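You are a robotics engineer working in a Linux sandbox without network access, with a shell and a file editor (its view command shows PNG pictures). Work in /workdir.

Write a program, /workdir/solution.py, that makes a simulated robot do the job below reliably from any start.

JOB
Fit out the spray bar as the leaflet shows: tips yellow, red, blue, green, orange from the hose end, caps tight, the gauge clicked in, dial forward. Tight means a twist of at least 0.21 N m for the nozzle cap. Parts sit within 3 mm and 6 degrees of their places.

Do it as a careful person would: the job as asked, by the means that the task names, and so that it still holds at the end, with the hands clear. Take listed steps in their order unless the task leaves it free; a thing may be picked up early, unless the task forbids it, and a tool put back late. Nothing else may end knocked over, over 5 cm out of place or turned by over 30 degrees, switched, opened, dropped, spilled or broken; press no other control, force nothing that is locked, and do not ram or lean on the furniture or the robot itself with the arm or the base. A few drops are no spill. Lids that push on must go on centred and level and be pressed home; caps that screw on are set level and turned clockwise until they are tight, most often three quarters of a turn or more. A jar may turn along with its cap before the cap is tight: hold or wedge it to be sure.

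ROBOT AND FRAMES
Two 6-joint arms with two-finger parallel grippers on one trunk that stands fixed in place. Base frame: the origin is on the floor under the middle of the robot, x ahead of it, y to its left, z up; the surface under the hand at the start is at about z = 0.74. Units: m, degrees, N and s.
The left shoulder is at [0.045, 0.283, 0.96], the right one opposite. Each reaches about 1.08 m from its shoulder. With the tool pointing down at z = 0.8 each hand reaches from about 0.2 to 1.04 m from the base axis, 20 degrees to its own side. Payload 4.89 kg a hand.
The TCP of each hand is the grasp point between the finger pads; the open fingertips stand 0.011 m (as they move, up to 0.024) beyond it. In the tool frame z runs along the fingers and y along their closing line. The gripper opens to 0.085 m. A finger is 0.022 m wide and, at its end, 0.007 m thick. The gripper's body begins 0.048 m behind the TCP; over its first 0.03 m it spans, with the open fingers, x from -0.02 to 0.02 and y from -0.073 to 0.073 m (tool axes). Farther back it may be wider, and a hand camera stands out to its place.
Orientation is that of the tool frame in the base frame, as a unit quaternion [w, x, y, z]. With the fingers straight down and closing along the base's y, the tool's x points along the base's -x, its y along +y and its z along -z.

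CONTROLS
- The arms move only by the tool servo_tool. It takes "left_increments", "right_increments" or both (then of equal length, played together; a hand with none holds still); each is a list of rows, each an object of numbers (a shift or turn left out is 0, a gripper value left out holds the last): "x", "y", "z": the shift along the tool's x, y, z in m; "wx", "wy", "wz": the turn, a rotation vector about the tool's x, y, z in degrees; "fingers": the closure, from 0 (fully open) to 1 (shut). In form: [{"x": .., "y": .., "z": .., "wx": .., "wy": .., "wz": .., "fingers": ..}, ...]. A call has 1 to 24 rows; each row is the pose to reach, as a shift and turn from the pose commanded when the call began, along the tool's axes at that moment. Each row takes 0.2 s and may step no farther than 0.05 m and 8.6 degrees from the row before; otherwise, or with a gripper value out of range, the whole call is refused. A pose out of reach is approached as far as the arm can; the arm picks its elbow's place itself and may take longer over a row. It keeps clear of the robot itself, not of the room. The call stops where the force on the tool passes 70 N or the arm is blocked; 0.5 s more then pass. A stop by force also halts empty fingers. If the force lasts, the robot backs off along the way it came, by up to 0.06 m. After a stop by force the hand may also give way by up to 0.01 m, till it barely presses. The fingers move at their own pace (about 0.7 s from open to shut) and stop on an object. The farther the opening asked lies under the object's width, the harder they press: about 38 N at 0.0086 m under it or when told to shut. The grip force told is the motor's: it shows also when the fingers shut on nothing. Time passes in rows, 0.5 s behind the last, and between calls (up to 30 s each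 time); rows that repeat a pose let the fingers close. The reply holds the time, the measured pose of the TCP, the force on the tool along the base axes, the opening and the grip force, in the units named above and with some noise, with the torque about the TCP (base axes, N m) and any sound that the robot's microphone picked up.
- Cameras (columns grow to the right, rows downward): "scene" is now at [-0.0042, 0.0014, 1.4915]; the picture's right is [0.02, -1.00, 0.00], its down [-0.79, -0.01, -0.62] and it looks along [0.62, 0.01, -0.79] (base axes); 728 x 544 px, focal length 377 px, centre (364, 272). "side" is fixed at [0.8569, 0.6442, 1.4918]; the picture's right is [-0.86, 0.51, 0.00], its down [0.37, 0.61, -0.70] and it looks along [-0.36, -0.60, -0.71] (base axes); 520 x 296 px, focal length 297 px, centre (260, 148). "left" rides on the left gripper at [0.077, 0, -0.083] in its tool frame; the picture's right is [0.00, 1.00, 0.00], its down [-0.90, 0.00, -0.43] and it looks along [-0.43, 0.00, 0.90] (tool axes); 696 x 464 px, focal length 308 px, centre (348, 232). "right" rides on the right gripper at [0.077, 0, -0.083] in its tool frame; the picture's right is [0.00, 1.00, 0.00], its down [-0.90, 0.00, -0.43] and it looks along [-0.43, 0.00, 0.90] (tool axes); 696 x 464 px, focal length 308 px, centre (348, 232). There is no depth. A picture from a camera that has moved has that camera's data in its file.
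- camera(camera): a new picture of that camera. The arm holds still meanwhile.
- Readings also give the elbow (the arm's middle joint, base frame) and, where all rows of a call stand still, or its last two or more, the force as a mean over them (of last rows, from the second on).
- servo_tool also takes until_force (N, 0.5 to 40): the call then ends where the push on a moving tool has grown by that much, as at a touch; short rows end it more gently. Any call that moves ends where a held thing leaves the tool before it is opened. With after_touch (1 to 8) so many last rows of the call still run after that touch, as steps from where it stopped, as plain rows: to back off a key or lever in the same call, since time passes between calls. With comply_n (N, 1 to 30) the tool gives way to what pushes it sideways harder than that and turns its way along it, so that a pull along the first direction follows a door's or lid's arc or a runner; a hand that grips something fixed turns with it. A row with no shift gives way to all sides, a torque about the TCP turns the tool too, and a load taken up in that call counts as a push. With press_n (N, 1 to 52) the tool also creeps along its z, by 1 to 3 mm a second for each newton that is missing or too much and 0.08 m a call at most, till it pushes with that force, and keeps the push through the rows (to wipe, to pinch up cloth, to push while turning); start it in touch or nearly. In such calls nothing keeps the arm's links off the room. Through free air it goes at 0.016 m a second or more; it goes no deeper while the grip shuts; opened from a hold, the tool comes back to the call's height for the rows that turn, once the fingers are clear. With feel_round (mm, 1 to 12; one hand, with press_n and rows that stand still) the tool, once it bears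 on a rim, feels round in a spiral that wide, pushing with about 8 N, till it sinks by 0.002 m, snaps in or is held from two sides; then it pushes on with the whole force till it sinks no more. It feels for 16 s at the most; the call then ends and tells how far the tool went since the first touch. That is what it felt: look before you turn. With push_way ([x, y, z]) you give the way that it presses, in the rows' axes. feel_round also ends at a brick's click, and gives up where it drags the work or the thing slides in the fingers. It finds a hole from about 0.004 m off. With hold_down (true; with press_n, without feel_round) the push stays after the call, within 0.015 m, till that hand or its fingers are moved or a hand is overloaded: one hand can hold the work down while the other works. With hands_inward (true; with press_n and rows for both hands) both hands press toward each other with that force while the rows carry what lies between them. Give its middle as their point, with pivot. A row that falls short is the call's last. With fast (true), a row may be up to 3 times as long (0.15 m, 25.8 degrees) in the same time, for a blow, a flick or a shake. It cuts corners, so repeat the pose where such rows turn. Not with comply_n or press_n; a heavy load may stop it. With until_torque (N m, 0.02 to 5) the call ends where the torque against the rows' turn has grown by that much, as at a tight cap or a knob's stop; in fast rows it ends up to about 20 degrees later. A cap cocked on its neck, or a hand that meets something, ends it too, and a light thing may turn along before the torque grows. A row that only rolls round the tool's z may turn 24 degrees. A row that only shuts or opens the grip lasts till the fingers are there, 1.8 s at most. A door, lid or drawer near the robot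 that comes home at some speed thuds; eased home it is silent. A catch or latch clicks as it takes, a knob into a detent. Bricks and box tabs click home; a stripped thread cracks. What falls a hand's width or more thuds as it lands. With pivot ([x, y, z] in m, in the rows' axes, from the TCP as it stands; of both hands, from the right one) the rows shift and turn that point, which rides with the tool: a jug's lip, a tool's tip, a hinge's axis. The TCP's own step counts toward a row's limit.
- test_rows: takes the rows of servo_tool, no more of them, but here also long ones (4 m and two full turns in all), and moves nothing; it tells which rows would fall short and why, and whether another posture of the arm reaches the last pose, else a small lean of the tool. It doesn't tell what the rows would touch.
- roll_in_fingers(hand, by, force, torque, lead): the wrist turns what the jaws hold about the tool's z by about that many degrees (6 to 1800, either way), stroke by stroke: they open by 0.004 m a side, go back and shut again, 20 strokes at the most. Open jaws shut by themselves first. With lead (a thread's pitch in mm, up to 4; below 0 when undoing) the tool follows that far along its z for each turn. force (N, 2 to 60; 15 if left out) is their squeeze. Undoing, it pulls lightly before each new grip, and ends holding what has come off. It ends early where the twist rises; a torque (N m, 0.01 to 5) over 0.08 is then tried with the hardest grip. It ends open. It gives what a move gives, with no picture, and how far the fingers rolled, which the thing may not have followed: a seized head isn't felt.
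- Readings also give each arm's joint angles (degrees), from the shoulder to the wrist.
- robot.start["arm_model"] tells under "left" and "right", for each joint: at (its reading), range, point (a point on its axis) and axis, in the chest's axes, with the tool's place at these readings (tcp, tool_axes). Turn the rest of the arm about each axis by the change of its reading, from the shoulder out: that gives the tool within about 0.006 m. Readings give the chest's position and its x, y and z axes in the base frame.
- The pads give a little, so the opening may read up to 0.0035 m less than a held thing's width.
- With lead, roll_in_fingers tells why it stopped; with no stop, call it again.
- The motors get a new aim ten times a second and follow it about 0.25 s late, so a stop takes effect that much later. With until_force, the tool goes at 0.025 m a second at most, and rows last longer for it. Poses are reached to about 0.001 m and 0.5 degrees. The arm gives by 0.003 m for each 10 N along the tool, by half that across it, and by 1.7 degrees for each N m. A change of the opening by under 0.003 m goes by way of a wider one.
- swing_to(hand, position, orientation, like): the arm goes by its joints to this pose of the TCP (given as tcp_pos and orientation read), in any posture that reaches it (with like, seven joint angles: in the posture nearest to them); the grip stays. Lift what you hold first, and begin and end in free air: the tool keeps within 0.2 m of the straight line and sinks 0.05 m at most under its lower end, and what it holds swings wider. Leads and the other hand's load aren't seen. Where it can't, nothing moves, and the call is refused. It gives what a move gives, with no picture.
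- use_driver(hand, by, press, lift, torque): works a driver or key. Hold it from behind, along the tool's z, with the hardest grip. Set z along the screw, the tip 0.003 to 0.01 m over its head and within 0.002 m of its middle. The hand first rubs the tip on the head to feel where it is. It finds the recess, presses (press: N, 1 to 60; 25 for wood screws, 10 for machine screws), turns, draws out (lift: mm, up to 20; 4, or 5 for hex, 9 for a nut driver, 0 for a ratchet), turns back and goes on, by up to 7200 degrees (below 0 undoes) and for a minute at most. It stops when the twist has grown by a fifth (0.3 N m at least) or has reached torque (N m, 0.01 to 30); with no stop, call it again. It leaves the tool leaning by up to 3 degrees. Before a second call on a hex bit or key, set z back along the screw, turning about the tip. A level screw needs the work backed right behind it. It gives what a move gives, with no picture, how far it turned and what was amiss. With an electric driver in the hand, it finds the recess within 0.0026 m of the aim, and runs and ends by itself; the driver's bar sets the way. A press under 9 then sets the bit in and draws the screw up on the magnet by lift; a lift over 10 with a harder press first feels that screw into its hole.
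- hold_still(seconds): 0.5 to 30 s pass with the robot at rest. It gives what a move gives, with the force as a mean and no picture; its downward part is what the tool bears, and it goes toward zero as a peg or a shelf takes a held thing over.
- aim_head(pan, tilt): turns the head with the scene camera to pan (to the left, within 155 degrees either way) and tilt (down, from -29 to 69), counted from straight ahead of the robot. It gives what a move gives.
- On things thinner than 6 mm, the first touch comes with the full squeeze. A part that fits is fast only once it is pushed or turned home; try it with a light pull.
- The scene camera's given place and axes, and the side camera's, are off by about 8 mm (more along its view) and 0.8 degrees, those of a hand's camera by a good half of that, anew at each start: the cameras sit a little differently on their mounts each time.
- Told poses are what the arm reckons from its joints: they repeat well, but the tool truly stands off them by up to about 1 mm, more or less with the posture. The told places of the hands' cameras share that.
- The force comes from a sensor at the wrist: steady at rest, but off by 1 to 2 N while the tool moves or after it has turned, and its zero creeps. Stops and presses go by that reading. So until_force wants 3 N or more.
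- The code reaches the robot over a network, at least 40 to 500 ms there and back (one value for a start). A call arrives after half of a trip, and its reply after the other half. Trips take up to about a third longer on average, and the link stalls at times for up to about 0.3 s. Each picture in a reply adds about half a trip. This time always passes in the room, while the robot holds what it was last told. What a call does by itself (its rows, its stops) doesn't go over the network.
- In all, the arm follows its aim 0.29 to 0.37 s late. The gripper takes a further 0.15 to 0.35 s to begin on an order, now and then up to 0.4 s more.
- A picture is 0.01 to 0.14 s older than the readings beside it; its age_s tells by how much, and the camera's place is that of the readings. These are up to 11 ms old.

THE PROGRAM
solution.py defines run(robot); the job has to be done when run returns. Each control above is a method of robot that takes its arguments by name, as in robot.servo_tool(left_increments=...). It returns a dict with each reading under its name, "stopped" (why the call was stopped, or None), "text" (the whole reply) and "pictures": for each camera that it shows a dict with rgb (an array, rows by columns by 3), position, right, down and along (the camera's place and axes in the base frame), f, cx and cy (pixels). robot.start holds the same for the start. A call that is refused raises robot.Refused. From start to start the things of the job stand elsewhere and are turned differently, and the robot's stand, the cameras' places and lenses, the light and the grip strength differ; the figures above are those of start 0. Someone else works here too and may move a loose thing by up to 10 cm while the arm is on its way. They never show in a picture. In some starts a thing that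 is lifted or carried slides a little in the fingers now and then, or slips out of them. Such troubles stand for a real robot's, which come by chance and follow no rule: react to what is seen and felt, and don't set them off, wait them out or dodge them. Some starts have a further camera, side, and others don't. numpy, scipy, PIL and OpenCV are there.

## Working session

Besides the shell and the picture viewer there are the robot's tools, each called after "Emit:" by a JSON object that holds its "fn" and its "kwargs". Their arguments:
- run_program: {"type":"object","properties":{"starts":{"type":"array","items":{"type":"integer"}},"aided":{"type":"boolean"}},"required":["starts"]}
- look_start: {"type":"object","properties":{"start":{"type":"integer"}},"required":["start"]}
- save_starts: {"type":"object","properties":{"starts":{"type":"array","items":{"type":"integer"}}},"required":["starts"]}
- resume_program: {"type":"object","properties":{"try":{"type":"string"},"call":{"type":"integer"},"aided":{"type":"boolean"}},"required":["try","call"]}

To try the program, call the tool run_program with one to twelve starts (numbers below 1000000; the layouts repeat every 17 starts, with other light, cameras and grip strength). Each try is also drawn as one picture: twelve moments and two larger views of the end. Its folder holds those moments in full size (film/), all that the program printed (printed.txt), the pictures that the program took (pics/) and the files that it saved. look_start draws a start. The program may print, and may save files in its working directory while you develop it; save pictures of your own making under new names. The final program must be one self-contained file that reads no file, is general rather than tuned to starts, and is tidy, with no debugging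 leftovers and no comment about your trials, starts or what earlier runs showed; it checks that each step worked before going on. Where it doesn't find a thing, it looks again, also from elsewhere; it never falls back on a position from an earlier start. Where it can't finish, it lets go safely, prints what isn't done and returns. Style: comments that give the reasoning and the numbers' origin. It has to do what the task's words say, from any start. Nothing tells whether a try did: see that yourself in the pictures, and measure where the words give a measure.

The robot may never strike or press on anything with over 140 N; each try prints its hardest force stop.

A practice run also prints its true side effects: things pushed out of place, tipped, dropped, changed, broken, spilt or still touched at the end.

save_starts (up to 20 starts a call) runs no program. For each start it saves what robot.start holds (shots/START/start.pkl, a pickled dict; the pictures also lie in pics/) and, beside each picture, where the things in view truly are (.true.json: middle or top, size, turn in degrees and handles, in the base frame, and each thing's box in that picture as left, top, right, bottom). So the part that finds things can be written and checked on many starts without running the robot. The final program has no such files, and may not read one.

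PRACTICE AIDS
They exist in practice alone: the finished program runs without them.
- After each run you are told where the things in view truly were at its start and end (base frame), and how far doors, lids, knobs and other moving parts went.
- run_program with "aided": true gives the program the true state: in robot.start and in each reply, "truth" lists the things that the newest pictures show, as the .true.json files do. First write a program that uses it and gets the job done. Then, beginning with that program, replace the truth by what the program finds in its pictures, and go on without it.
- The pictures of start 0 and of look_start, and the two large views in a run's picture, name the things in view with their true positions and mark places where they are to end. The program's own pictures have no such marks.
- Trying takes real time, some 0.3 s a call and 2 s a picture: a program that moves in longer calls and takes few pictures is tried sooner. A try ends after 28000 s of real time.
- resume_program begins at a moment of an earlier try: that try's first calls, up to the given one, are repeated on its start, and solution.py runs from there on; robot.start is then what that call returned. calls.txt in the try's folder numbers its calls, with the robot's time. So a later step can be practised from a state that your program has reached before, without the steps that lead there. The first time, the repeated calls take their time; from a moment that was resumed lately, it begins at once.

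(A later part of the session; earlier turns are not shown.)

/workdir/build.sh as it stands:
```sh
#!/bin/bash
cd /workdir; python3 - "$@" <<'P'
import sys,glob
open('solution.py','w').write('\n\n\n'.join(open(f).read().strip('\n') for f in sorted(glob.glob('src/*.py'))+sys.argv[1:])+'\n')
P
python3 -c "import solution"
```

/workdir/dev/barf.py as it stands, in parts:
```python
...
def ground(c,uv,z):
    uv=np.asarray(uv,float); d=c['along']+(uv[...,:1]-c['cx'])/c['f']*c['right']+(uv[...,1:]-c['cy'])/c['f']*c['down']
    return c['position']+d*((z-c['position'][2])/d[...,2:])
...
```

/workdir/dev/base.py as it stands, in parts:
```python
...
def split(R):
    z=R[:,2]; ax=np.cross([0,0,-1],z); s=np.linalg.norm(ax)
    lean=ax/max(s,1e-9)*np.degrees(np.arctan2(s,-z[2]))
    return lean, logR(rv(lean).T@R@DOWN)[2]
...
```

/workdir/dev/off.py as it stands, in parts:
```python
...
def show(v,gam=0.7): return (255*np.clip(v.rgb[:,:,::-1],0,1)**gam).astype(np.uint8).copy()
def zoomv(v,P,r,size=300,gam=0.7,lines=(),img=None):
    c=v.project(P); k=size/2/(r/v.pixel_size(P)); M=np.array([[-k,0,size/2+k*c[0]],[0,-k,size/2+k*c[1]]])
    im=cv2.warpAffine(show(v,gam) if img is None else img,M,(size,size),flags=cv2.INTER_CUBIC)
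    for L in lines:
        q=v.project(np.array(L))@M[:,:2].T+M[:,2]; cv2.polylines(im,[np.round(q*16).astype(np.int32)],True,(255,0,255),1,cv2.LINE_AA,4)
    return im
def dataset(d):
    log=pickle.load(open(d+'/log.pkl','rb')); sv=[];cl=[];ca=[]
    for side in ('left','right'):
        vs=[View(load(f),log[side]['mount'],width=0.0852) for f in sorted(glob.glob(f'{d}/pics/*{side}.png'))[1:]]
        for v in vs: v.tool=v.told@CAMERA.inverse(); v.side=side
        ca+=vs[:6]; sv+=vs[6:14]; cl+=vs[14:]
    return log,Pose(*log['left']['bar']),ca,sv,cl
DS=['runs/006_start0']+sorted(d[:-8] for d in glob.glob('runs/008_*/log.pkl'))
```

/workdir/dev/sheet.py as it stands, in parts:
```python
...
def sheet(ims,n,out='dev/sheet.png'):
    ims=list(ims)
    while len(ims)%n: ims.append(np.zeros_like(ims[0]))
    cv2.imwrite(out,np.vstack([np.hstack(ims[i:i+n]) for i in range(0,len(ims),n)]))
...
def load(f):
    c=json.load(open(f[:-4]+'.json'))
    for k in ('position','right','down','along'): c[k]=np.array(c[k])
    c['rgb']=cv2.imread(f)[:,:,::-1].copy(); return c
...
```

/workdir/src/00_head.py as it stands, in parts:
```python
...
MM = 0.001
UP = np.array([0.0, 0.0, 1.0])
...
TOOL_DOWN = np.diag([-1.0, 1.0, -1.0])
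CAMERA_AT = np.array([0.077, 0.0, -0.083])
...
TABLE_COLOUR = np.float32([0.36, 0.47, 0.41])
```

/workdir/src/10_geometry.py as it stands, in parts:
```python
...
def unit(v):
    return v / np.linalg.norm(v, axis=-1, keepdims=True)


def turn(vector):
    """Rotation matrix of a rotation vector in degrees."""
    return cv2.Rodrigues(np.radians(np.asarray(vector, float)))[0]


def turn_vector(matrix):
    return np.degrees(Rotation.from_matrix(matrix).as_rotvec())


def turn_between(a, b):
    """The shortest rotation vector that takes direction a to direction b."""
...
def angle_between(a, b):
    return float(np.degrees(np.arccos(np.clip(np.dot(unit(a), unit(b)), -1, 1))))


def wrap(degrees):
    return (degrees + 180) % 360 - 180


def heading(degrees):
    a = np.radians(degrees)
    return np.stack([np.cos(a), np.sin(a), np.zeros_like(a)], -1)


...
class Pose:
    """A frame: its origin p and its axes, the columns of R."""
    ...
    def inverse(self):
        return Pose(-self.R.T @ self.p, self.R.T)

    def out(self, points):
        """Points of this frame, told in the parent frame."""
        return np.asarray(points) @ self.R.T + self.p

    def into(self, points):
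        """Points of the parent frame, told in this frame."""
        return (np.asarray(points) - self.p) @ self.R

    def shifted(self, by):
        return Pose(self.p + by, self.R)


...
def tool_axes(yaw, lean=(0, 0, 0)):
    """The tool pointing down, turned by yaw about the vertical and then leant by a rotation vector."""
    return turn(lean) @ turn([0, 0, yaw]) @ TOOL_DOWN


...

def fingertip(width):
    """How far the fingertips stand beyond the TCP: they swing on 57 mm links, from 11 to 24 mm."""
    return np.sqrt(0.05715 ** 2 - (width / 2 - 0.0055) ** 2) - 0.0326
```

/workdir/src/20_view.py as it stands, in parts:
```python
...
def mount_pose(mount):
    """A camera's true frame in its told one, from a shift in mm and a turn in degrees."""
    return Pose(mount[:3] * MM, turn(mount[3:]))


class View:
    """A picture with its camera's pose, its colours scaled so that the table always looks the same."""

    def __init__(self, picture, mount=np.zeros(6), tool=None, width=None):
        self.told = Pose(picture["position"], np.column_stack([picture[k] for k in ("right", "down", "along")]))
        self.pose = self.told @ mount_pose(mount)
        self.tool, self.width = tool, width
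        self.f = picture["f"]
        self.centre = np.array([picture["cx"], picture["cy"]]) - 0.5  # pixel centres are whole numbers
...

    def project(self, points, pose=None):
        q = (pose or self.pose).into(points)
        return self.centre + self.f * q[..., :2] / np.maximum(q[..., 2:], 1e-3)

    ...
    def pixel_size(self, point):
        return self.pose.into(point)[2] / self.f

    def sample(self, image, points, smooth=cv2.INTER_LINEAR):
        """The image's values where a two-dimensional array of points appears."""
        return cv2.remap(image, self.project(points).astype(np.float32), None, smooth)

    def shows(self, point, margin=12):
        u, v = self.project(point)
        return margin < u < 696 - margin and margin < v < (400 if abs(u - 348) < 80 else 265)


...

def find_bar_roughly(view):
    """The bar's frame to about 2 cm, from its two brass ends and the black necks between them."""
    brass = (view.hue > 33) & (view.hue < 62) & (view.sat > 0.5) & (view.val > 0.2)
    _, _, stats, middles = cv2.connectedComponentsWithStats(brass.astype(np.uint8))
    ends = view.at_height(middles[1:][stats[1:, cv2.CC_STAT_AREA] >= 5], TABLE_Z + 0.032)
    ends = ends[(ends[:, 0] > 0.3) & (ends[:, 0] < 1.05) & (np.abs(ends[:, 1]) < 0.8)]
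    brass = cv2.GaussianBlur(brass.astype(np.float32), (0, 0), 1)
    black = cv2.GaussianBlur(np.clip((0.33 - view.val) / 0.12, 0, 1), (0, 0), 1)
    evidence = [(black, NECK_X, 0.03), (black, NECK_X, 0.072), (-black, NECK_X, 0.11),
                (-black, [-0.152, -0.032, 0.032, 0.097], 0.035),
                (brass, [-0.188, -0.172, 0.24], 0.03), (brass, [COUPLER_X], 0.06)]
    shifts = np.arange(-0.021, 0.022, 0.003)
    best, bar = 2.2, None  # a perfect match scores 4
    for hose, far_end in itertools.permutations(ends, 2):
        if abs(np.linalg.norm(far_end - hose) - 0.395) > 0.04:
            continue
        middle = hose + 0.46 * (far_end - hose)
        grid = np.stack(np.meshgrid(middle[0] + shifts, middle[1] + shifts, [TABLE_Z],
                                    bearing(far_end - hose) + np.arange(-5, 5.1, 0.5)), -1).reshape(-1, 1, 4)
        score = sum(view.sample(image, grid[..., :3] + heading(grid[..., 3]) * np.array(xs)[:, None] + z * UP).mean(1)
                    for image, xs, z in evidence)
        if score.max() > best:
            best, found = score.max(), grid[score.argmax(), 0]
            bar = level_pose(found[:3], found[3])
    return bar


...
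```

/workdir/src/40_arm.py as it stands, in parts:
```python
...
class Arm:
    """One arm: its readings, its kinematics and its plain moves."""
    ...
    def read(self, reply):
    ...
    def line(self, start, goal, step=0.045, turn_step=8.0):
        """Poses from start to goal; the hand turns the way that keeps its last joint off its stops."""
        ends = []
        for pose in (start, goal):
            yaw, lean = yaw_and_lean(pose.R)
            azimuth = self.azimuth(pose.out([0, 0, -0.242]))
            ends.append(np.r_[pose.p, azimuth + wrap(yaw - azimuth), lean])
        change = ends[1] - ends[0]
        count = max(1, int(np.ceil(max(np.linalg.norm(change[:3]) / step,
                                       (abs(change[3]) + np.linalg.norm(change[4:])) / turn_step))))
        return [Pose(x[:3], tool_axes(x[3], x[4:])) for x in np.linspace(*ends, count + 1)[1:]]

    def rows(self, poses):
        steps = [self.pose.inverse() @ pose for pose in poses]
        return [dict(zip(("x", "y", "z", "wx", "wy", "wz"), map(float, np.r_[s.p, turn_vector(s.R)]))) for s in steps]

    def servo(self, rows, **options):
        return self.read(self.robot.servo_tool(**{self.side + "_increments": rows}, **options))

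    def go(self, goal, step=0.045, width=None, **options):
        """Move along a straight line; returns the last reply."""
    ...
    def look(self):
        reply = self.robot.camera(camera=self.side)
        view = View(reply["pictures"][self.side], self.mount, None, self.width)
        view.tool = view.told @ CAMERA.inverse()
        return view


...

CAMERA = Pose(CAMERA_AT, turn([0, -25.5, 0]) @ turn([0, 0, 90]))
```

Emit:
{"fn": "resume_program", "kwargs": {"try": "009_start1", "call": 293, "aided": true}}

```text
start 1: the program ran to its end; ended at 684 s after 68 calls; force stops 0; side effects: spray gauge is still touched; picture: runs/017_start1/film.png
truly, at the start (base frame, m): nozzle strainer middle [0.425, -0.071, 0.754], turned 100.0 degrees; yellow nozzle tip middle [0.669, -0.12, 0.751], turned -18.0 degrees; nozzle strainer middle [0.638, 0.249, 0.754], turned -171.0 degrees; red nozzle tip middle [0.54, -0.259, 0.751], turned -131.0 degrees; nozzle strainer middle [0.533, 0.389, 0.754], turned 68.0 degrees; blue nozzle tip middle [0.733, -0.33, 0.751], turned -131.0 degrees; nozzle strainer middle [0.72, 0.312, 0.754], turned 84.0 degrees; green nozzle tip middle [0.477, -0.202, 0.751], turned -109.0 degrees; nozzle strainer middle [0.484, 0.342, 0.754], turned 151.0 degrees; orange nozzle tip middle [0.572, 0.108, 0.751], turned 10.0 degrees; nozzle cap middle [0.625, 0.356, 0.749], turned 3.0 degrees; nozzle cap middle [0.699, 0.194, 0.749], turned 123.0 degrees; nozzle cap middle [0.408, 0.2, 0.749], turned 72.0 degrees; nozzle cap middle [0.686, 0.013, 0.749], turned -115.0 degrees; nozzle cap middle [0.687, -0.245, 0.749], turned 139.0 degrees; pressure gauge middle [0.615, -0.354, 0.776], turned 113.0 degrees
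truly, at the end (base frame, m): yellow nozzle tip middle [0.615, 0.185, 0.831], turned -10.0 degrees; red nozzle tip middle [0.615, 0.121, 0.831], turned -131.0 degrees; orange nozzle tip middle [0.615, -0.075, 0.831], turned 10.0 degrees; nozzle cap middle [0.615, 0.185, 0.824], turned 0.0 degrees; nozzle cap middle [0.615, 0.055, 0.824], turned 121.0 degrees; nozzle cap middle [0.615, 0.12, 0.824], turned 71.0 degrees; nozzle cap middle [0.615, -0.01, 0.824], turned -120.0 degrees; nozzle cap middle [0.615, -0.075, 0.824], turned 138.0 degrees; pressure gauge middle [0.614, -0.147, 0.847], turned -90.0 degrees; tip holder middle [0.515, -0.105, 0.75], turned -90.0 degrees; gauge holder middle [0.562, -0.361, 0.754], turned -115.0 degrees; leaflet middle [0.898, -0.064, 0.873], turned -91.0 degrees; strainer holder middle [0.515, 0.145, 0.751], turned -90.0 degrees
([0.615, -0.15, 0.847], 1) [ 614. -150.  873.]
(0, 0) [0.5 0.  0. ] False [  0.1   0.3 -11.6] [-0.3  0.  -0.7] None ([0.614, -0.151, 0.846], 0)
(1, 0) [ 1.2 -0.1  0.4] False [  1.1   0.1 -12.1] [-0.9  0.9  0.2] None ([0.615, -0.15, 0.847], 0)
(-1, 0) [-0.8  0.2 -0.4] False [ -0.2   0.4 -11.8] [2.7 0.5 0.6] None ([0.613, -0.15, 0.847], 1)
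(0, 1) [ 0.   1.2 -0.3] False [  0.    1.  -11.8] [ 2.  -1.7  0.3] None ([0.614, -0.15, 0.847], 0)
(0, -1) [-0.1 -1.1  0.2] False [  0.3  -0.2 -11.9] [0.2 2.6 1.1] None ([0.614, -0.152, 0.847], 0)
(1, 1) [ 1.1  0.5 -0.2] False [  1.    0.4 -12.2] [ 0.3  0.6 -0.7] None ([0.615, -0.149, 0.847], 1)
(-1, -1) [-1.  -0.8  0.1] False [  0.2   0.  -10.6] [2.7 1.5 0.9] None ([0.613, -0.152, 0.847], 0)
(2, 0) [ 2.1 -0.2 -0.1] True [ 1.1  0.8 -7.9] [-1.  -0.1 -1.7] None ([0.616, -0.151, 0.847], 0)
(-2, 0) [-2.1 -0.3 -0.1] True [-0.6  0.6 -6.8] [ 1.3  0.4 -0.1] None ([0.612, -0.151, 0.847], 0)
(0, 2) [ 0.3  2.5 -0.3] True [ 0.7  1.9 -6.5] [-0.1 -1.8  0.3] None ([0.614, -0.149, 0.847], 0)
(0, -2) [ 0.1 -1.8 -0.4] True [ 0.4 -0.7 -7.4] [ 0.5  0.  -1.1] None ([0.614, -0.152, 0.847], 0)
(3, 0) [3.1 0.5 0.2] True [ 3.   0.4 -5.5] [-1.  0.  0.] None ([0.617, -0.15, 0.846], 0)
(0, 3) [-0.1  2.6  0.2] True [ 0.8  2.  -6.3] [ 0.2 -1.5 -0.8] None ([0.614, -0.147, 0.847], 1)
```

```bash
cd /workdir
cat > dev/t_flip.py <<'E'
np.set_printoptions(suppress=True,linewidth=200,precision=4)
def run(robot):
    arms = [Arm(robot, "left"), Arm(robot, "right")]
    def park(a): a.go(Pose([0.45, 0.58 * a.sign, 1.1], TOOL_DOWN))
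    for a in arms: park(a)
    def swing(a, g, like):
        x,y,z,w = Rotation.from_matrix(g.R).as_quat()
        try:
            r = a.read(robot.swing_to(hand=a.side, position=[float(v) for v in g.p], orientation=[float(v) for v in (w,x,y,z)], like=like))
            print('swing', r['time'], r['stopped'], a.pose.p-g.p, r[a.side+'_joint angles'], r[a.side+'_elbow']); return True
        except robot.Refused as e: print('refused', e)
    for a in arms:
        r=a.go(Pose([0.55, 0.3*a.sign, 1.05], tool_axes(60))); print(r['time'],r[a.side+'_joint angles'])
        R = tool_axes(180, [0,-90,0])
        if swing(a, Pose([0.68, 0.3*a.sign, 1.08], R), [0,0,0,110,30,-90,0]):
            for p,yaw in (((0.615,0.05,0.95),0),((0.615,0.05,0.87),0),((0.615,0.18,0.86),20),((0.615,-0.07,0.86),-20)):
                g=Pose(p,turn([0,0,yaw])@R); s=a.pose; n=10
                rv=turn_vector(s.R.T@g.R)
                r=a.servo(a.rows([Pose(s.p+(g.p-s.p)*k/n, s.R@turn(rv*k/n)) for k in range(1,n+1)]))
                print(p,yaw,r['stopped'],a.pose.p-g.p,r[a.side+'_joint angles'],a.force); a.look()
            robot.camera(camera='side')
            a.servo(a.rows([a.pose.shifted([0,0,0.04*k]) for k in range(1,6)]))
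            swing(a, Pose([0.55, 0.1*a.sign, 1.05], tool_axes(0)), [0,0,0,110,110,90,0])
        park(a)
E
./build.sh dev/t_flip.py
```

```text
(no output)
```

Emit:
{"fn": "run_program", "kwargs": {"starts": [1], "aided": true}}

```text
start 1: the program ran to its end; ended at 62 s after 30 calls; force stops 0; side effects: none; picture: runs/018_start1/film.png
truly, at the start (base frame, m): nozzle strainer middle [0.425, -0.071, 0.754], turned 100.0 degrees; yellow nozzle tip middle [0.669, -0.12, 0.751], turned -18.0 degrees; nozzle strainer middle [0.638, 0.249, 0.754], turned -171.0 degrees; red nozzle tip middle [0.54, -0.259, 0.751], turned -131.0 degrees; nozzle strainer middle [0.533, 0.389, 0.754], turned 68.0 degrees; blue nozzle tip middle [0.733, -0.33, 0.751], turned -131.0 degrees; nozzle strainer middle [0.72, 0.312, 0.754], turned 84.0 degrees; green nozzle tip middle [0.477, -0.202, 0.751], turned -109.0 degrees; nozzle strainer middle [0.484, 0.342, 0.754], turned 151.0 degrees; orange nozzle tip middle [0.572, 0.108, 0.751], turned 10.0 degrees; nozzle cap middle [0.625, 0.356, 0.749], turned 3.0 degrees; nozzle cap middle [0.699, 0.194, 0.749], turned 123.0 degrees; nozzle cap middle [0.408, 0.2, 0.749], turned 72.0 degrees; nozzle cap middle [0.686, 0.013, 0.749], turned -115.0 degrees; nozzle cap middle [0.687, -0.245, 0.749], turned 139.0 degrees; pressure gauge middle [0.615, -0.354, 0.776], turned 113.0 degrees
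truly, at the end (base frame, m): nozzle strainer middle [0.425, -0.071, 0.754], turned 100.0 degrees; yellow nozzle tip middle [0.669, -0.12, 0.751], turned -18.0 degrees; nozzle strainer middle [0.638, 0.249, 0.754], turned -171.0 degrees; red nozzle tip middle [0.54, -0.259, 0.751], turned -131.0 degrees; nozzle strainer middle [0.533, 0.389, 0.754], turned 68.0 degrees; blue nozzle tip middle [0.733, -0.33, 0.751], turned -131.0 degrees; nozzle strainer middle [0.72, 0.312, 0.754], turned 84.0 degrees; green nozzle tip middle [0.477, -0.202, 0.751], turned -109.0 degrees; nozzle strainer middle [0.484, 0.342, 0.754], turned 151.0 degrees; orange nozzle tip middle [0.572, 0.108, 0.751], turned 10.0 degrees; nozzle cap middle [0.625, 0.356, 0.749], turned 3.0 degrees; nozzle cap middle [0.699, 0.194, 0.749], turned 123.0 degrees; nozzle cap middle [0.408, 0.2, 0.749], turned 72.0 degrees; nozzle cap middle [0.686, 0.013, 0.749], turned -115.0 degrees; nozzle cap middle [0.687, -0.245, 0.749], turned 139.0 degrees; pressure gauge middle [0.615, -0.354, 0.776], turned 113.0 degrees
7.7 [-1.5, 1.1, 0.0, 102.8, 103.4, 90.3, 58.6]
swing 12.1 None [ 0.0001  0.     -0.0003] [-2.1, 5.2, 0.0, 116.3, 31.7, -87.9, 0.1] [0.0989, 0.4139, 1.383]
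(0.615, 0.05, 0.95) 0 None [-0.0011  0.      0.0007] [33.8, 27.6, 0.0, 109.1, 46.4, -123.9, 0.2] [1.5 0.3 3.4]
(0.615, 0.05, 0.87) 0 None [-0.0004  0.      0.0001] [33.7, 36.7, 0.0, 110.6, 57.0, -123.7, 0.3] [1.4 0.3 3.8]
(0.615, 0.18, 0.86) 20 None [ 0.0002 -0.0003  0.0003] [27.7, 36.0, 0.0, 114.9, 60.7, -137.6, 0.1] [ 2.  -0.9  3.9]
(0.615, -0.07, 0.86) -20 None [-0.0003  0.0002 -0.001 ] [36.4, 41.3, 0.0, 103.9, 55.5, -106.5, -0.3] [1.4 0.9 2.9]
swing 30.2 None [0.     0.0003 0.    ] [19.8, 11.7, 0.0, 90.8, 102.5, 89.8, 19.8] [0.138, 0.3839, 1.3761]
35.6 [-1.3, 1.1, 0.0, 102.7, 103.6, 90.6, -61.2]
swing 40.0 None [ 0.0003  0.     -0.0001] [-2.3, 5.2, 0.0, 116.1, 31.3, -87.5, 0.1] [0.0981, -0.4149, 1.3828]
(0.615, 0.05, 0.95) 0 None [0.0015 0.0004 0.0001] [42.7, 36.2, 0.0, 93.9, 40.2, -133.0, 0.0] [-1.9 -2.6  2. ]
(0.615, 0.05, 0.87) 0 None [ 0.0007  0.0004 -0.0002] [42.6, 43.8, 0.0, 95.5, 49.4, -132.8, 0.0] [-1.3 -1.9  2.1]
(0.615, 0.18, 0.86) 20 None [-0.0015 -0.0003 -0.0001] [45.0, 49.0, 0.0, 86.6, 45.8, -114.7, -0.2] [-1.8 -2.8  2.2]
(0.615, -0.07, 0.86) -20 None [-0.0002  0.0001  0.0007] [38.6, 42.7, 0.0, 99.7, 51.7, -148.7, 0.5] [-1.2 -1.1  2.1]
swing 59.2 None [-0.0001  0.0001  0.0002] [19.9, 11.8, 0.0, 90.6, 102.3, 90.0, 19.8] [0.1388, -0.3839, 1.376]
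```

View /workdir/runs/018_start1/film.png

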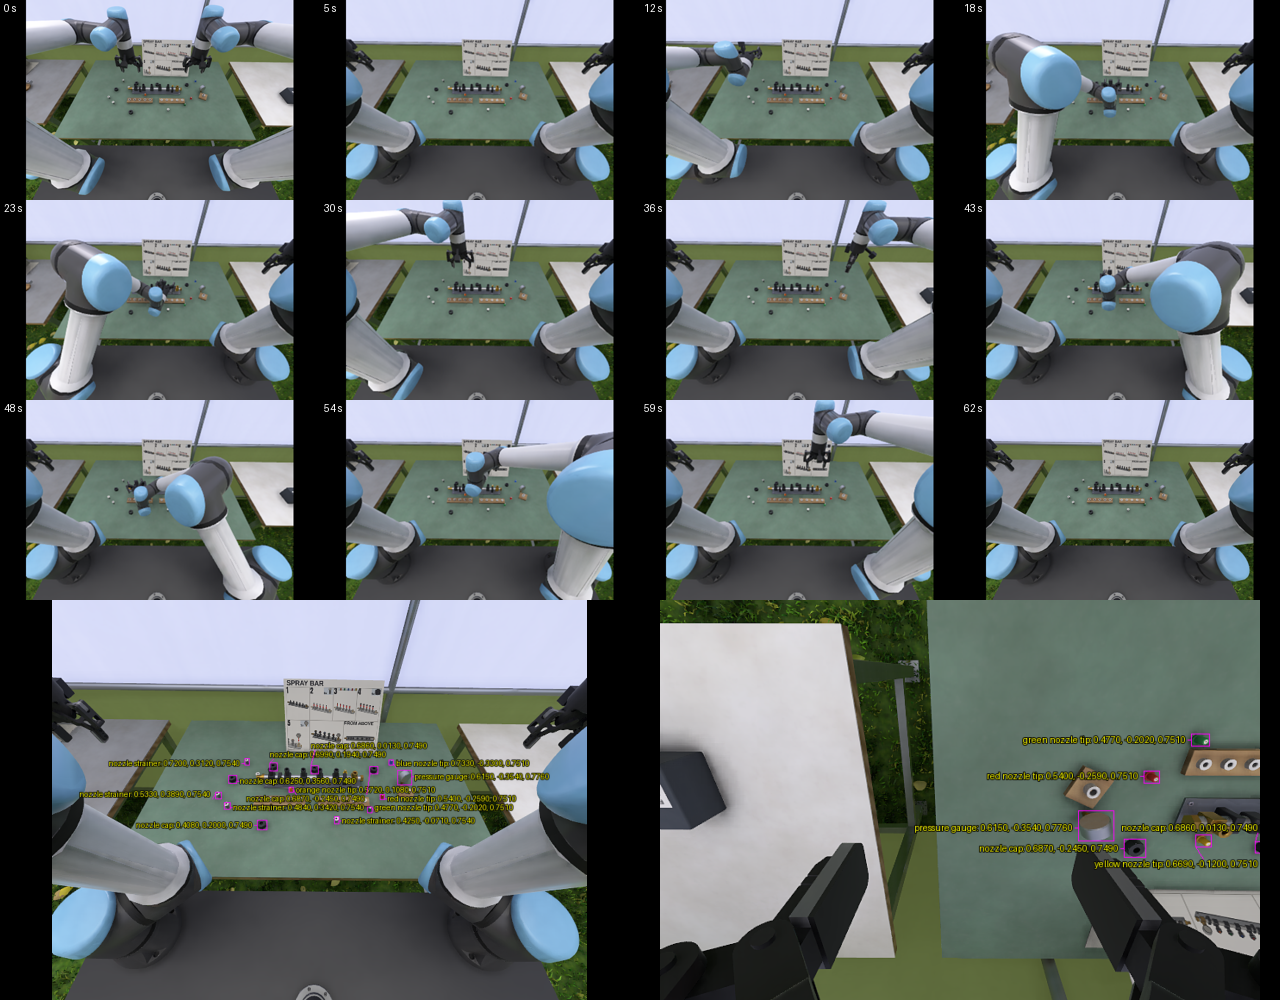

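```bash
cd /workdir
cat > src/15_kit.py <<'E'
# ----------------------------------------------------------------------------------------- the kit

class Drum:
    """A cylinder of a part, sizes in mm; one without length is a hole or a mark on a face.

    The shades tell how strongly its first end, its side and its second end show the part's colours.
    """

    def __init__(self, radius, first, second, shades, axis=UP, through=(0, 0, 0)):
        self.radius, self.axis, self.flat = radius * MM, np.array(axis, float), first == second
        self.ends = (np.array(through) + np.outer([first, second], self.axis)) * MM
        self.shades = [tuple(np.atleast_1d(shade).astype(float)) for shade in shades]
        self.spokes = heading(np.arange(0, 360, 15.0 if radius < 8 else 9.0)) @ turn(turn_between(UP, self.axis)).T
        self.rims = self.ends[:, None] + self.radius * self.spokes


class Kind:
    """What is known of a kind of part. Its frame has the origin under its foot and z up its axis."""

    def __init__(self, name, drums, colours, rests, count=1):
        self.name, self.drums, self.colours, self.count = name, drums, colours, count
        self.hull = np.concatenate([drum.rims.reshape(-1, 3) for drum in drums])
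        self.height = self.hull[:, 2].max()
        self.middle = self.height / 2 * UP
        self.reach = np.linalg.norm(self.hull - self.middle, axis=1).max()
        self.round = all(abs(drum.axis[2]) == 1 for drum in drums)
        self.rests = [turn(rest) for rest in rests]  # the ways it can lie still, upright first

    def resting(self, R, spot):
        """Its pose when it lies turned by R with its middle over a spot of the ground."""
        return Pose(spot - R @ self.middle * [1, 1, 0] - (self.hull @ R[2]).min() * UP, R)

    def attitudes(self, step):
        """Each of its rests, turned about the vertical in steps wherever that makes a difference."""
        return [turn([0, 0, yaw]) @ R for R in self.rests
                for yaw in ([0] if self.round and abs(R[2, 2]) > 0.99 else range(0, 360, step))]


def tilts(*angles):
    return [(0, angle, 0) for angle in angles]


STRAINER = Kind("strainer", [Drum(5.5, 0, 4.5, (0.9, 0.5, 0.5)), Drum(5.4, 4.5, 21.5, (0, 0, 0)),
                             Drum(5.5, 21.5, 26, (0.5, 0.5, 0.5)), Drum(9, 26, 28, (0.7, 0.7, 1)),
                             Drum(3.5, 28, 28, (0, 0, 0))], ["white"], tilts(0, 82, 180), count=5)
TIPS = [Kind(colour + " tip", [Drum(2.75, 0, 4, (1, 1, 1)), Drum(9, 4, 6.5, (1, 1, 1)),
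                               Drum(5.9, 6.5, 22, (1, 1, 1)), Drum(3.3, 22, 22, (0, 0, 0))],
             [colour], tilts(0, 31, 102, 180)) for colour in ("yellow", "red", "blue", "green", "orange")]
CAP = Kind("cap", [Drum(15.1, 0, 17.5, (0.6, 0.7, 0.6)), Drum(6.3, 17.5, 17.5, (1, 1, 1)),
                   Drum(11, 0, 0, (1, 1, 1), -UP)], ["black"], tilts(0, 90, 180), count=5)
# The gauge's dial faces its -y. Its steel case mirrors the table, so it is known by being less green.
CASE = np.array([0, 0, 47])
GAUGE = Kind("gauge", [Drum(4.5, 0, 13.5, [(0, 1)] * 3), Drum(7.8, 13.5, 22.5, [(0, 1)] * 3),
                       Drum(25, -11, 11, ((0.5, 0), (0.8, 0), (0.8, 0)), (0, -1, 0), CASE),
                       Drum(22, 11, 11, [(1, 0)] * 3, (0, -1, 0), CASE)], ["steel", "brass"],
             [(0, 0, 0), (-90, 0, 0), (90, 0, 0)] + tilts(64, -64))
# The white sockets on the wooden holders are modelled so that they aren't taken for strainers.
SOCKET = Kind("socket", [Drum(9.7, 0, 9, (0.6, 0.6, 1)), Drum(5, 9, 9, (0, 0, 0))], ["white"], tilts(0), count=11)
KINDS = [STRAINER, *TIPS, CAP, GAUGE]


class Thing:
    """A part as it was last seen, and how well it matched (0 to 1)."""

    def __init__(self, kind, pose, match=1.0):
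        self.kind, self.pose, self.match = kind, pose, match

    @property
    def middle(self):
        return self.pose.out(self.kind.middle)
E
python3 - <<'P'
exec(open('/workdir/dev/off.py').read())
ims=[]
for d in DS[1:]:
    log,bar,ca,sv,cl=dataset(d)
    T=[t for t in log['truth'] if t['tilt'] or 'gauge' in t['name']]
    T=[t for t in T if t['centre'][1]>0]+[t for t in T if t['centre'][1]<=0]
    for i,t in enumerate(T):
        if 'gauge' not in t['name']: continue
        c=np.array(t['centre'])
        vs=sorted([v for v in sv if v.shows(c)],key=lambda v:np.linalg.norm(v.pose.p-c))[:4]
        r=[zoomv(v,c,0.05,160) for v in vs+cl[3*i:3*i+3]]
        ims+=r+[np.zeros_like(r[0])]*(7-len(r))
sheet(ims,7)
P
```

```text
(no output)
```

View /workdir/dev/sheet.png

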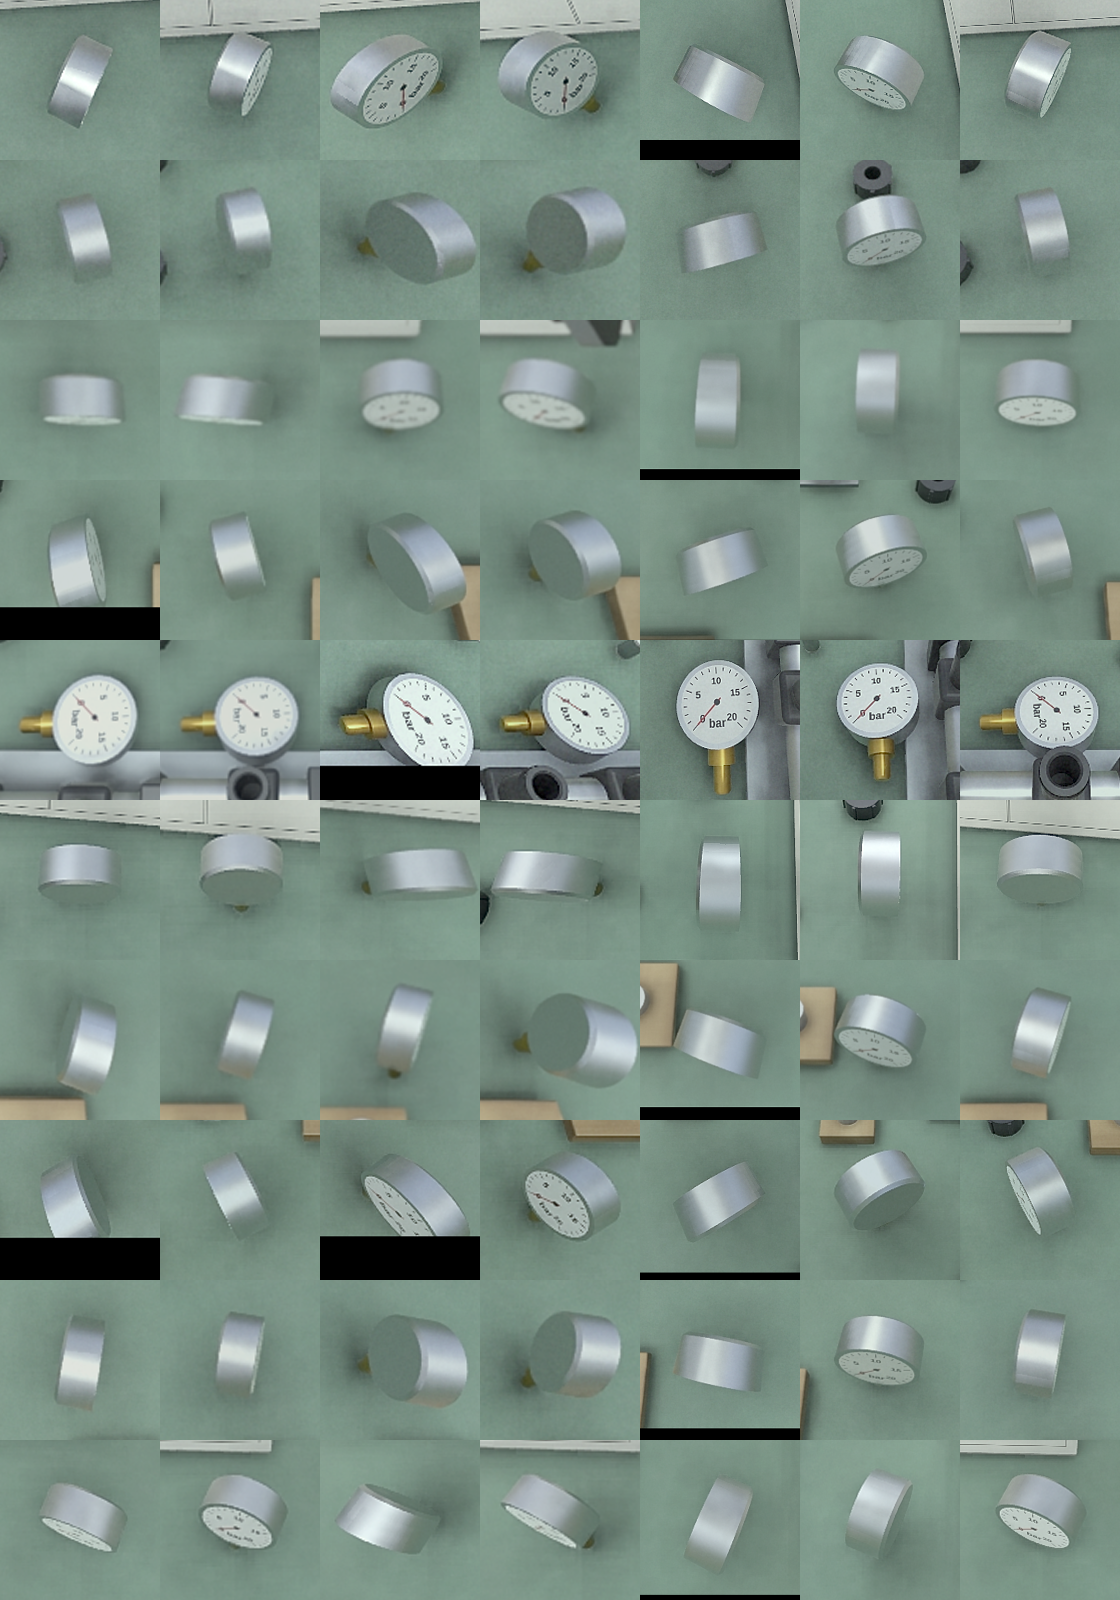

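```bash
cd /workdir && python3 - <<'P'
import re
s=open('src/20_view.py').read()
a=s.index('class View:'); b=s.index('    def project(self')
s=s[:a]+'''def ramp(values, zero, one):
    return np.clip((values - zero) / (one - zero), 0, 1)


# Middle hue, half the hue's spread, and the saturations at which a colour begins to count and counts fully.
HUES = {"yellow": (51, 10, 0.45, 0.72), "red": (2, 9, 0.35, 0.6), "blue": (219, 16, 0.4, 0.65),
        "green": (139, 14, 0.38, 0.58), "orange": (25, 9, 0.55, 0.75), "brass": (48, 12, 0.35, 0.55)}


def colour_maps(rgb, names):
    """How much each pixel looks like each of the named colours, from 0 to 1, as channels."""
    hue, sat, val = cv2.split(cv2.cvtColor(rgb, cv2.COLOR_RGB2HSV))
    maps = []
    for name in names:
        if name in HUES:
            middle, spread, pale, full = HUES[name]
            maps.append(ramp(np.abs(wrap(hue - middle)), spread + 5, spread) * ramp(sat, pale, full)
                        * ramp(val, 0.06, 0.12))
        elif name == "black":
            maps.append(ramp(val, 0.42, 0.05) * ramp(val * sat, 0.085, 0.05))
        elif name == "wood":
            maps.append(ramp(np.abs(hue - 40), 25, 18) * ramp(np.abs(sat - 0.33), 0.2, 0.14) * ramp(val, 0.2, 0.27))
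        else:  # the table's weakest channel is 0.36
            maps.append(ramp(val * (1 - sat), *{"white": (0.42, 0.72), "steel": (0.38, 0.53)}[name]))
    return np.dstack(maps)


class View:
    """A picture with its camera's pose, its colours scaled so that the table always looks the same."""

    def __init__(self, picture, mount=np.zeros(6), width=None):
        self.told = Pose(picture["position"], np.column_stack([picture[k] for k in ("right", "down", "along")]))
        self.pose = self.told @ mount_pose(mount)
        self.tool, self.width = self.told @ CAMERA.inverse(), width
        self.f = picture["f"]
        self.centre = np.array([picture["cx"], picture["cy"]]) - 0.5  # pixel centres are whole numbers
        rgb = np.asarray(picture["rgb"], np.float32) / 255
        hue, sat, val = cv2.split(cv2.cvtColor(cv2.blur(rgb, (5, 5)), cv2.COLOR_RGB2HSV))
        table = (hue > 90) & (hue < 190) & (sat > 0.08) & (sat < 0.45) & (val > 0.15)
        if table.mean() > 0.02:
            rgb = rgb * (TABLE_COLOUR / np.median(rgb[table], axis=0))
        self.rgb = rgb
        self.grey = rgb.mean(axis=2)
        self.open = np.ones_like(self.grey)  # 0 where the hand is in the way
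        if width is not None:
            for solid in finger_solids(width):
                self.blot(self.open, self.tool.out(solid), 3)

    def blot(self, mask, points, border):
        """Clear the outline of some points, and a border of so many pixels, from a mask."""
        points = points[self.pose.into(points)[:, 2] > 0.01]
        if len(points) > 2:
            outline = cv2.convexHull(np.round(self.project(points)).astype(np.int32))
            cv2.fillConvexPoly(mask, outline, 0)
            cv2.polylines(mask, [outline], True, 0, 2 * border)

'''+s[b:]
s=s.replace('''    brass = (view.hue > 33) & (view.hue < 62) & (view.sat > 0.5) & (view.val > 0.2)
''','''    hue, sat, val = cv2.split(cv2.cvtColor(view.rgb, cv2.COLOR_RGB2HSV))
    brass = (hue > 33) & (hue < 62) & (sat > 0.5) & (val > 0.2)
''').replace('np.clip((0.33 - view.val) / 0.12, 0, 1)','ramp(val, 0.33, 0.21)')
a=s.index('def find_bar_roughly')
open('src/20_view.py','w').write(s[:a].rstrip()+'\n')
open('src/22_bar.py','w').write('# '+'-'*60+' finding the bar, calibrating cameras\n\n'+s[a:])
s=open('src/40_arm.py').read()
s=s.replace('''
CAMERA = Pose(CAMERA_AT, turn([0, -25.5, 0]) @ turn([0, 0, 90]))''','')
s=s.replace('''        view = View(reply["pictures"][self.side], self.mount, None, self.width)
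        view.tool = view.told @ CAMERA.inverse()
        return view''','''        return View(reply["pictures"][self.side], self.mount, self.width)''')
open('src/40_arm.py','w').write(s)
s=open('src/10_geometry.py').read()
a=s.index('def fingertip')
open('src/10_geometry.py','w').write(s[:a]+'''def box(xs, ys, zs):
    """The corners of a box, from its bounds in mm."""
    return np.array(list(itertools.product(xs, ys, zs))) * MM


def grid(*axes):
    return np.stack(np.meshgrid(*axes, indexing="ij"), -1)
''')
open('src/12_hand.py','w').write('# '+'-'*88+''' the hand

CAMERA = Pose(CAMERA_AT, turn([0, -25.5, 0]) @ turn([0, 0, 90]))


'''+s[a:].rstrip()+'''


def finger_solids(width):
    """The corners of the convex pieces that make up both fingers, in the tool frame."""
    half, tip = width / 2 / MM, fingertip(width) / MM

    def level(above_tip, x, inner, outer):
        return box([-x, x], [inner, outer], [tip - above_tip])

    finger = np.r_[level(0, 11, half, half + 7.5), level(7, 11, half, half + 14), level(38, 11, half, half + 15)]
    linkage = np.r_[level(38, 20, half, half + 15), level(45, 20, half, half + 30), level(88, 20, 5, 66 + half / 5)]
    return [solid * [1, side, 1] for solid in (finger, linkage) for side in (-1, 1)]
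''')
s=open('src/15_kit.py').read()
s=s.replace('''def __init__(self, radius, first, second, shades, axis=UP, through=(0, 0, 0)):
''','''def __init__(self, radius, first, second, shades, axis=UP, through=(0, 0, 0), mirror=False):
        self.mirror = mirror
''').replace('''Drum(25, -11, 11, ((0.5, 0), (0.8, 0), (0.8, 0)), (0, -1, 0), CASE),''','''Drum(25, -10.5, 11, [(0.9, 0)] * 3, (0, -1, 0), CASE, mirror=True),''').replace("Its steel case mirrors the table, so it is known by being less green.","Its steel case is bright only where it mirrors the roof.")
open('src/15_kit.py','w').write(s)
s=open('dev/off.py').read()
s=s.replace("v.tool=v.told@CAMERA.inverse(); ","")
open('dev/off.py','w').write(s)
P
cat > src/25_parts.py <<'E'
# ---------------------------------------------------------------------------- finding loose parts

class Patch:
    """A square cut out of a view round a point and brought to a given size of pixel."""

    def __init__(self, view, point, pixel, size):
        self.view, self.size, self.zoom = view, size, view.pixel_size(point) / pixel
        self.origin = (size - 1) / 2 - self.zoom * view.project(point)

    def cut(self, image):
        return cv2.warpAffine(image, np.c_[np.eye(2) * self.zoom, self.origin], (self.size, self.size))

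    def project(self, points):
        return self.view.project(points) * self.zoom + self.origin

    def draw(self, kind, pose, numbered=False):
        """The part as its colour maps should show it, or with a number of its own on every face."""
        image = np.zeros((self.size, self.size, 1 if numbered else len(kind.colours)), np.float32)
        eye = pose.into(self.view.pose.p)
        for number, drum in enumerate(sorted(kind.drums, key=lambda d: -np.sum((d.ends.mean(0) - eye) ** 2))):
            rims = np.round(self.project(pose.out(drum.rims)) * 16).astype(np.int32)
            shades = [(3.0 * number + i,) for i in (1, 2, 3)] if numbered else drum.shades
            if not drum.flat:
                lit = rims
                if drum.mirror and not numbered:
                    cv2.fillConvexPoly(image, cv2.convexHull(rims.reshape(-1, 2)), 0, shift=4)
                    lit = rims[:, mirrors_roof(drum.spokes, eye - drum.ends[0], pose.R[2])]
                if lit.size:
                    cv2.fillConvexPoly(image, cv2.convexHull(lit.reshape(-1, 2)), shades[1], shift=4)
            for end, normal in enumerate((-drum.axis, drum.axis)):
                if (eye - drum.ends[end]) @ normal > 0 and (end or not drum.flat):
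                    lit = numbered or not drum.mirror or mirrors_roof(normal, eye - drum.ends[end], pose.R[2])
                    cv2.fillConvexPoly(image, rims[end], shades[2 * end] if lit else 0, shift=4)
        return image


def mirrors_roof(normals, to_eye, up):
    facing = normals @ unit(to_eye)
    return (facing > 0) & (2 * facing * (normals @ up) - unit(to_eye) @ up > -0.15)


def detail(image):
    """An image less its blurred self, so that even expanses of a colour count for nothing."""
    return (cv2.GaussianBlur(image, (0, 0), 0.8) - 0.85 * cv2.GaussianBlur(image, (0, 0), 3.5)).reshape(image.shape)


def match_poses(sights, kind, poses, shifts):
    """The pose, moved by one of the shifts, whose drawings explain the colours in all sights best.

    A sight is a view with a mask of its usable pixels. Returns the thing and how much it explains.
    """
    pixel, size = kind.reach / 15, 44
    middle = np.mean([pose.out(kind.middle) for pose in poses], axis=0)
    cuts = []
    for view, usable in sights:
        patch = Patch(view, middle, pixel, size)
        moves = np.round(patch.project(middle + shifts) - (size - 1) / 2).astype(int)
        border = np.abs(moves).max()
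        wide = Patch(view, middle, pixel, size + 2 * border)
        usable = wide.cut(usable)[..., None]
        seen = detail(colour_maps(wide.cut(view.rgb), kind.colours) * usable) * usable
        cuts.append((patch, seen, usable, tuple((moves + border).T[::-1])))
    best = (-np.inf,)
    for pose in poses:
        drawn = [detail(patch.draw(kind, pose)) for patch, *_ in cuts]
        shared = sum(cv2.matchTemplate(seen, d, cv2.TM_CCORR)[at] for d, (_, seen, _, at) in zip(drawn, cuts))
        shown = sum(cv2.matchTemplate(usable, (d * d).sum(2), cv2.TM_CCORR)[at]
                    for d, (_, _, usable, at) in zip(drawn, cuts))
        # A pose that is mostly hidden must not win by the little that shows.
        explained = shared / np.sqrt(np.maximum(shown, 0.35 * sum(np.sum(d * d) for d in drawn)) + 1e-6)
        i = explained.argmax()
        if explained[i] > best[0]:
            best = explained[i], pose, i, drawn
    explained, pose, i, drawn = best
    there = 1e-6
    for d, (_, seen, _, (rows, columns)) in zip(drawn, cuts):
        near = np.abs(d).sum(2) > 0.04
        there += np.sum(seen[rows[i]:, columns[i]:][:size, :size][near] ** 2) + 0.04 * np.sum(d * d)
    return Thing(kind, pose.shifted(shifts[i]), explained / np.sqrt(there)), explained * pixel


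def outline(view, kind, pose):
    """The points on a part's edges that a view shows (part frame), and the edges' normals in the picture."""
    eye, points, tangents = pose.into(view.pose.p), [], []
    for drum in kind.drums:
        for rim in drum.rims[int(drum.flat):]:
            points.append(rim)
            tangents.append(np.cross(drum.axis, drum.spokes))
        across = np.cross(drum.axis, eye - drum.ends[0])
        count = int(np.linalg.norm(drum.ends[1] - drum.ends[0]) / 1.5 / MM)
        if count > 1 and np.linalg.norm(across) > 1.5 * drum.radius:
            sine = drum.radius / np.linalg.norm(across)
            for side in (-1, 1):
                spoke = side * np.sqrt(1 - sine ** 2) * unit(across) + sine * np.cross(unit(across), drum.axis)
                points.append(np.linspace(*drum.ends, count + 2)[1:-1] + drum.radius * spoke)
                tangents.append(np.tile(drum.axis, (count, 1)))
    points, tangents = np.concatenate(points), np.concatenate(tangents)
    shown = view.sample(view.open, pose.out(points)[None])[0] > 0.99
    rays = points[:, None] + unit(eye - points)[:, None] * np.arange(0.5, 50, 0.7)[:, None] * MM
    for drum in kind.drums:
        along = (rays - drum.ends[0]) @ drum.axis
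        inside = (along > 0.1 * MM) & (along < np.linalg.norm(drum.ends[1] - drum.ends[0]) - 0.1 * MM)
        inside &= np.sum((rays - drum.ends[0]) ** 2, -1) - along ** 2 < (drum.radius - 0.1 * MM) ** 2
        shown &= ~inside.any(axis=1)
    points, tangents = points[shown], tangents[shown]
    along = view.project(pose.out(points + 0.1 * MM * tangents)) - view.project(pose.out(points))
    return points, unit(along + 1e-9)[:, ::-1] * [1, -1]


def find_edges(view, pixels, normals, search):
    """How far along each normal the nearest strong change of colour lies, and how sure that is (0 to 1)."""
    steps = np.arange(-search - 1.5, search + 1.51, 0.25)
    profile = cv2.remap(view.rgb, (pixels[:, None] + normals[:, None] * steps[:, None]).astype(np.float32),
                        None, cv2.INTER_CUBIC)
    profile = np.log(np.maximum(profile, 0) + 0.12)
    slope, steps = np.linalg.norm(profile[:, 6:] - profile[:, :-6], axis=2), steps[3:-3]
    peak = (slope[:, 1:-1] >= slope[:, 2:]) & (slope[:, 1:-1] >= slope[:, :-2])
    slope, steps = slope[:, 1:-1] * peak, steps[1:-1]
    best = (slope * np.exp(-0.7 * (steps / search) ** 2)).argmax(axis=1)
    return steps[best], ramp(slope[np.arange(len(best)), best], 0.06, 0.25)


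def fit_edges(views, kind, pose, doubt, axes=np.eye(3), start=None):
    """Refine a pose till the part's edges lie on those in the views; also returns the share that does.

    The doubt tells how far the pose may be off, in mm along the given axes and in degrees about them.
    """
    middle, doubt = pose.out(kind.middle), np.array(doubt, float)

    def moved(x):
        R = turn(axes @ x[3:]) @ pose.R
        return Pose(middle + axes @ x[:3] * MM - R @ kind.middle, R)

    x = np.zeros(6) if start is None else np.array(start, float)
    for search in (3, 3, 2, 2, 1.5, 1.5):
        slopes, gaps, sure = [np.zeros((0, 6))], [[]], [[]]
        for view in views:
            points, normals = outline(view, kind, moved(x))
            if len(points):
                pixels = view.project(moved(x).out(points))
                gap, weight = find_edges(view, pixels, normals, search)
                slopes.append(np.transpose([((view.project(moved(x + step).out(points)) - pixels) * normals).sum(1)
                                            for step in np.eye(6)]))
                gaps.append(gap)
                sure.append(weight)
        slopes, gaps, sure = map(np.concatenate, (slopes, gaps, sure))
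        # Neighbouring points err together, so each counts as a measure with an error of 2 pixels.
        weight = sure / (1 + (3 * gaps / search) ** 2) / 2 ** 2
        x += np.linalg.solve(slopes.T * weight @ slopes + np.diag(doubt ** -2),
                             slopes.T @ (weight * gaps) - x / doubt ** 2)
    return moved(x), float(np.sum(sure * (np.abs(gaps) < 1.1)) / (len(gaps) + 10))


SCAN_STEP = 3 * MM
SCAN_HEIGHTS = np.array([8, 13, 20, 28, 38, 62]) * MM
SCAN_COLOURS = ["wood"] + [kind.colours[0] for kind in KINDS]


def scan(sights, ground):
    """How strongly the sights agree on each colour at several heights over a grid of ground points.

    Also returns how many of the sights see each of those places.
    """
    total = np.zeros((len(SCAN_HEIGHTS), *ground.shape[:2], len(SCAN_COLOURS) + 1), np.float32)
    for view, usable in sights:
        usable = cv2.pyrDown(usable)[..., None]
        maps = cv2.GaussianBlur(np.dstack([colour_maps(cv2.pyrDown(view.rgb), SCAN_COLOURS) * usable, usable]),
                                (0, 0), 1.8)
        maps[..., :-1] = np.sqrt(maps[..., :-1] * maps[..., -1:])  # the root favours agreement over strength
        for level, height in zip(total, SCAN_HEIGHTS):
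            level += cv2.remap(maps, (view.project(ground + height * UP) / 2).astype(np.float32), None,
                               cv2.INTER_LINEAR)
    return total[..., :-1] / np.maximum(total[..., -1:], 2), total[..., -1]


def best_sights(sights, point, count=4):
    """A few of the sights that show a point from near by and from different sides."""
    def worth(view):
        apart = min([angle_between(view.pose.p - point, other.pose.p - point) for other, _ in chosen] + [25])
        return (apart + 10) * unit(view.pose.p - point)[2] / np.linalg.norm(view.pose.p - point)

    around = point + heading(np.arange(0, 360, 45.0))[None] * 8 * MM
    left, chosen = [sight for sight in sights if sight[0].sample(sight[1], around).mean() > 0.55], []
    while left and len(chosen) < count:
        chosen.append(left.pop(int(np.argmax([worth(view) for view, _ in left]))))
    return chosen


def find_things(sights, ground, strength):
    """All parts and sockets that the sights show; each one found is blotted out of their masks."""
    things = []
    for kind in [GAUGE, *TIPS, CAP, STRAINER]:
        volume = strength[..., SCAN_COLOURS.index(kind.colours[0])][:None if kind is GAUGE else -1]
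        if kind is GAUGE:
            volume = np.array([cv2.GaussianBlur(level, (0, 0), 2.5) for level in volume])
        flat = volume.max(axis=0)
        span = int(0.4 * kind.reach / SCAN_STEP) * 2 + 1
        peaks = np.argwhere((flat > 0.3) & (flat == cv2.dilate(flat, np.ones((span, span)))))
        rivals = [kind, SOCKET] if kind is STRAINER else [kind]
        for i, j in sorted(peaks, key=lambda peak: -flat[tuple(peak)])[:2 * sum(k.count for k in rivals) + 2]:
            for _ in range(2):  # the first match may be a neighbour that touches this part
                near = best_sights(sights, ground[i, j] + SCAN_HEIGHTS[volume[:, i, j].argmax()] * UP)
                if len(near) < 2:
                    break
                thing, _ = max((match_resting(near, rival, ground[i, j]) for rival in rivals), key=lambda m: m[1])
                if thing.match < LEAST_MATCH:
                    break
                things.append(thing)
                for view, usable in sights:
                    view.blot(usable, thing.pose.out(thing.kind.hull), 1)
    return things


LEAST_MATCH = 0.4


def match_resting(sights, kind, spot):
    """The best match of a part that lies still near a spot, on the table or on something low."""
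    aside = np.linspace(-0.8, 0.8, 25) * kind.reach
    raised = np.arange(10, 21, 2) if kind is SOCKET else np.arange(0, 23, 2)
    return match_poses(sights, kind, [kind.resting(R, spot) for R in kind.attitudes(15)],
                       grid(aside, aside, raised * MM).reshape(-1, 3))
E
cat > dev/t.py <<'E'
exec(open('/workdir/dev/off.py').read())
d=DS[int(sys.argv[1])]
log,bar,ca,sv,cl=dataset(d)
v=View(load(sorted(glob.glob(d+'/pics/*scene.png'))[1]))
ims=[cv2.resize(show(v),(696,464))]
for v in [ca[0],ca[3],sv[0],sv[7],sv[8]]:
    im=show(v); im[v.open==0,2]=150; ims.append(im)
sheet(ims,2)
E
python3 dev/t.py 7
```

```text
(no output)
```

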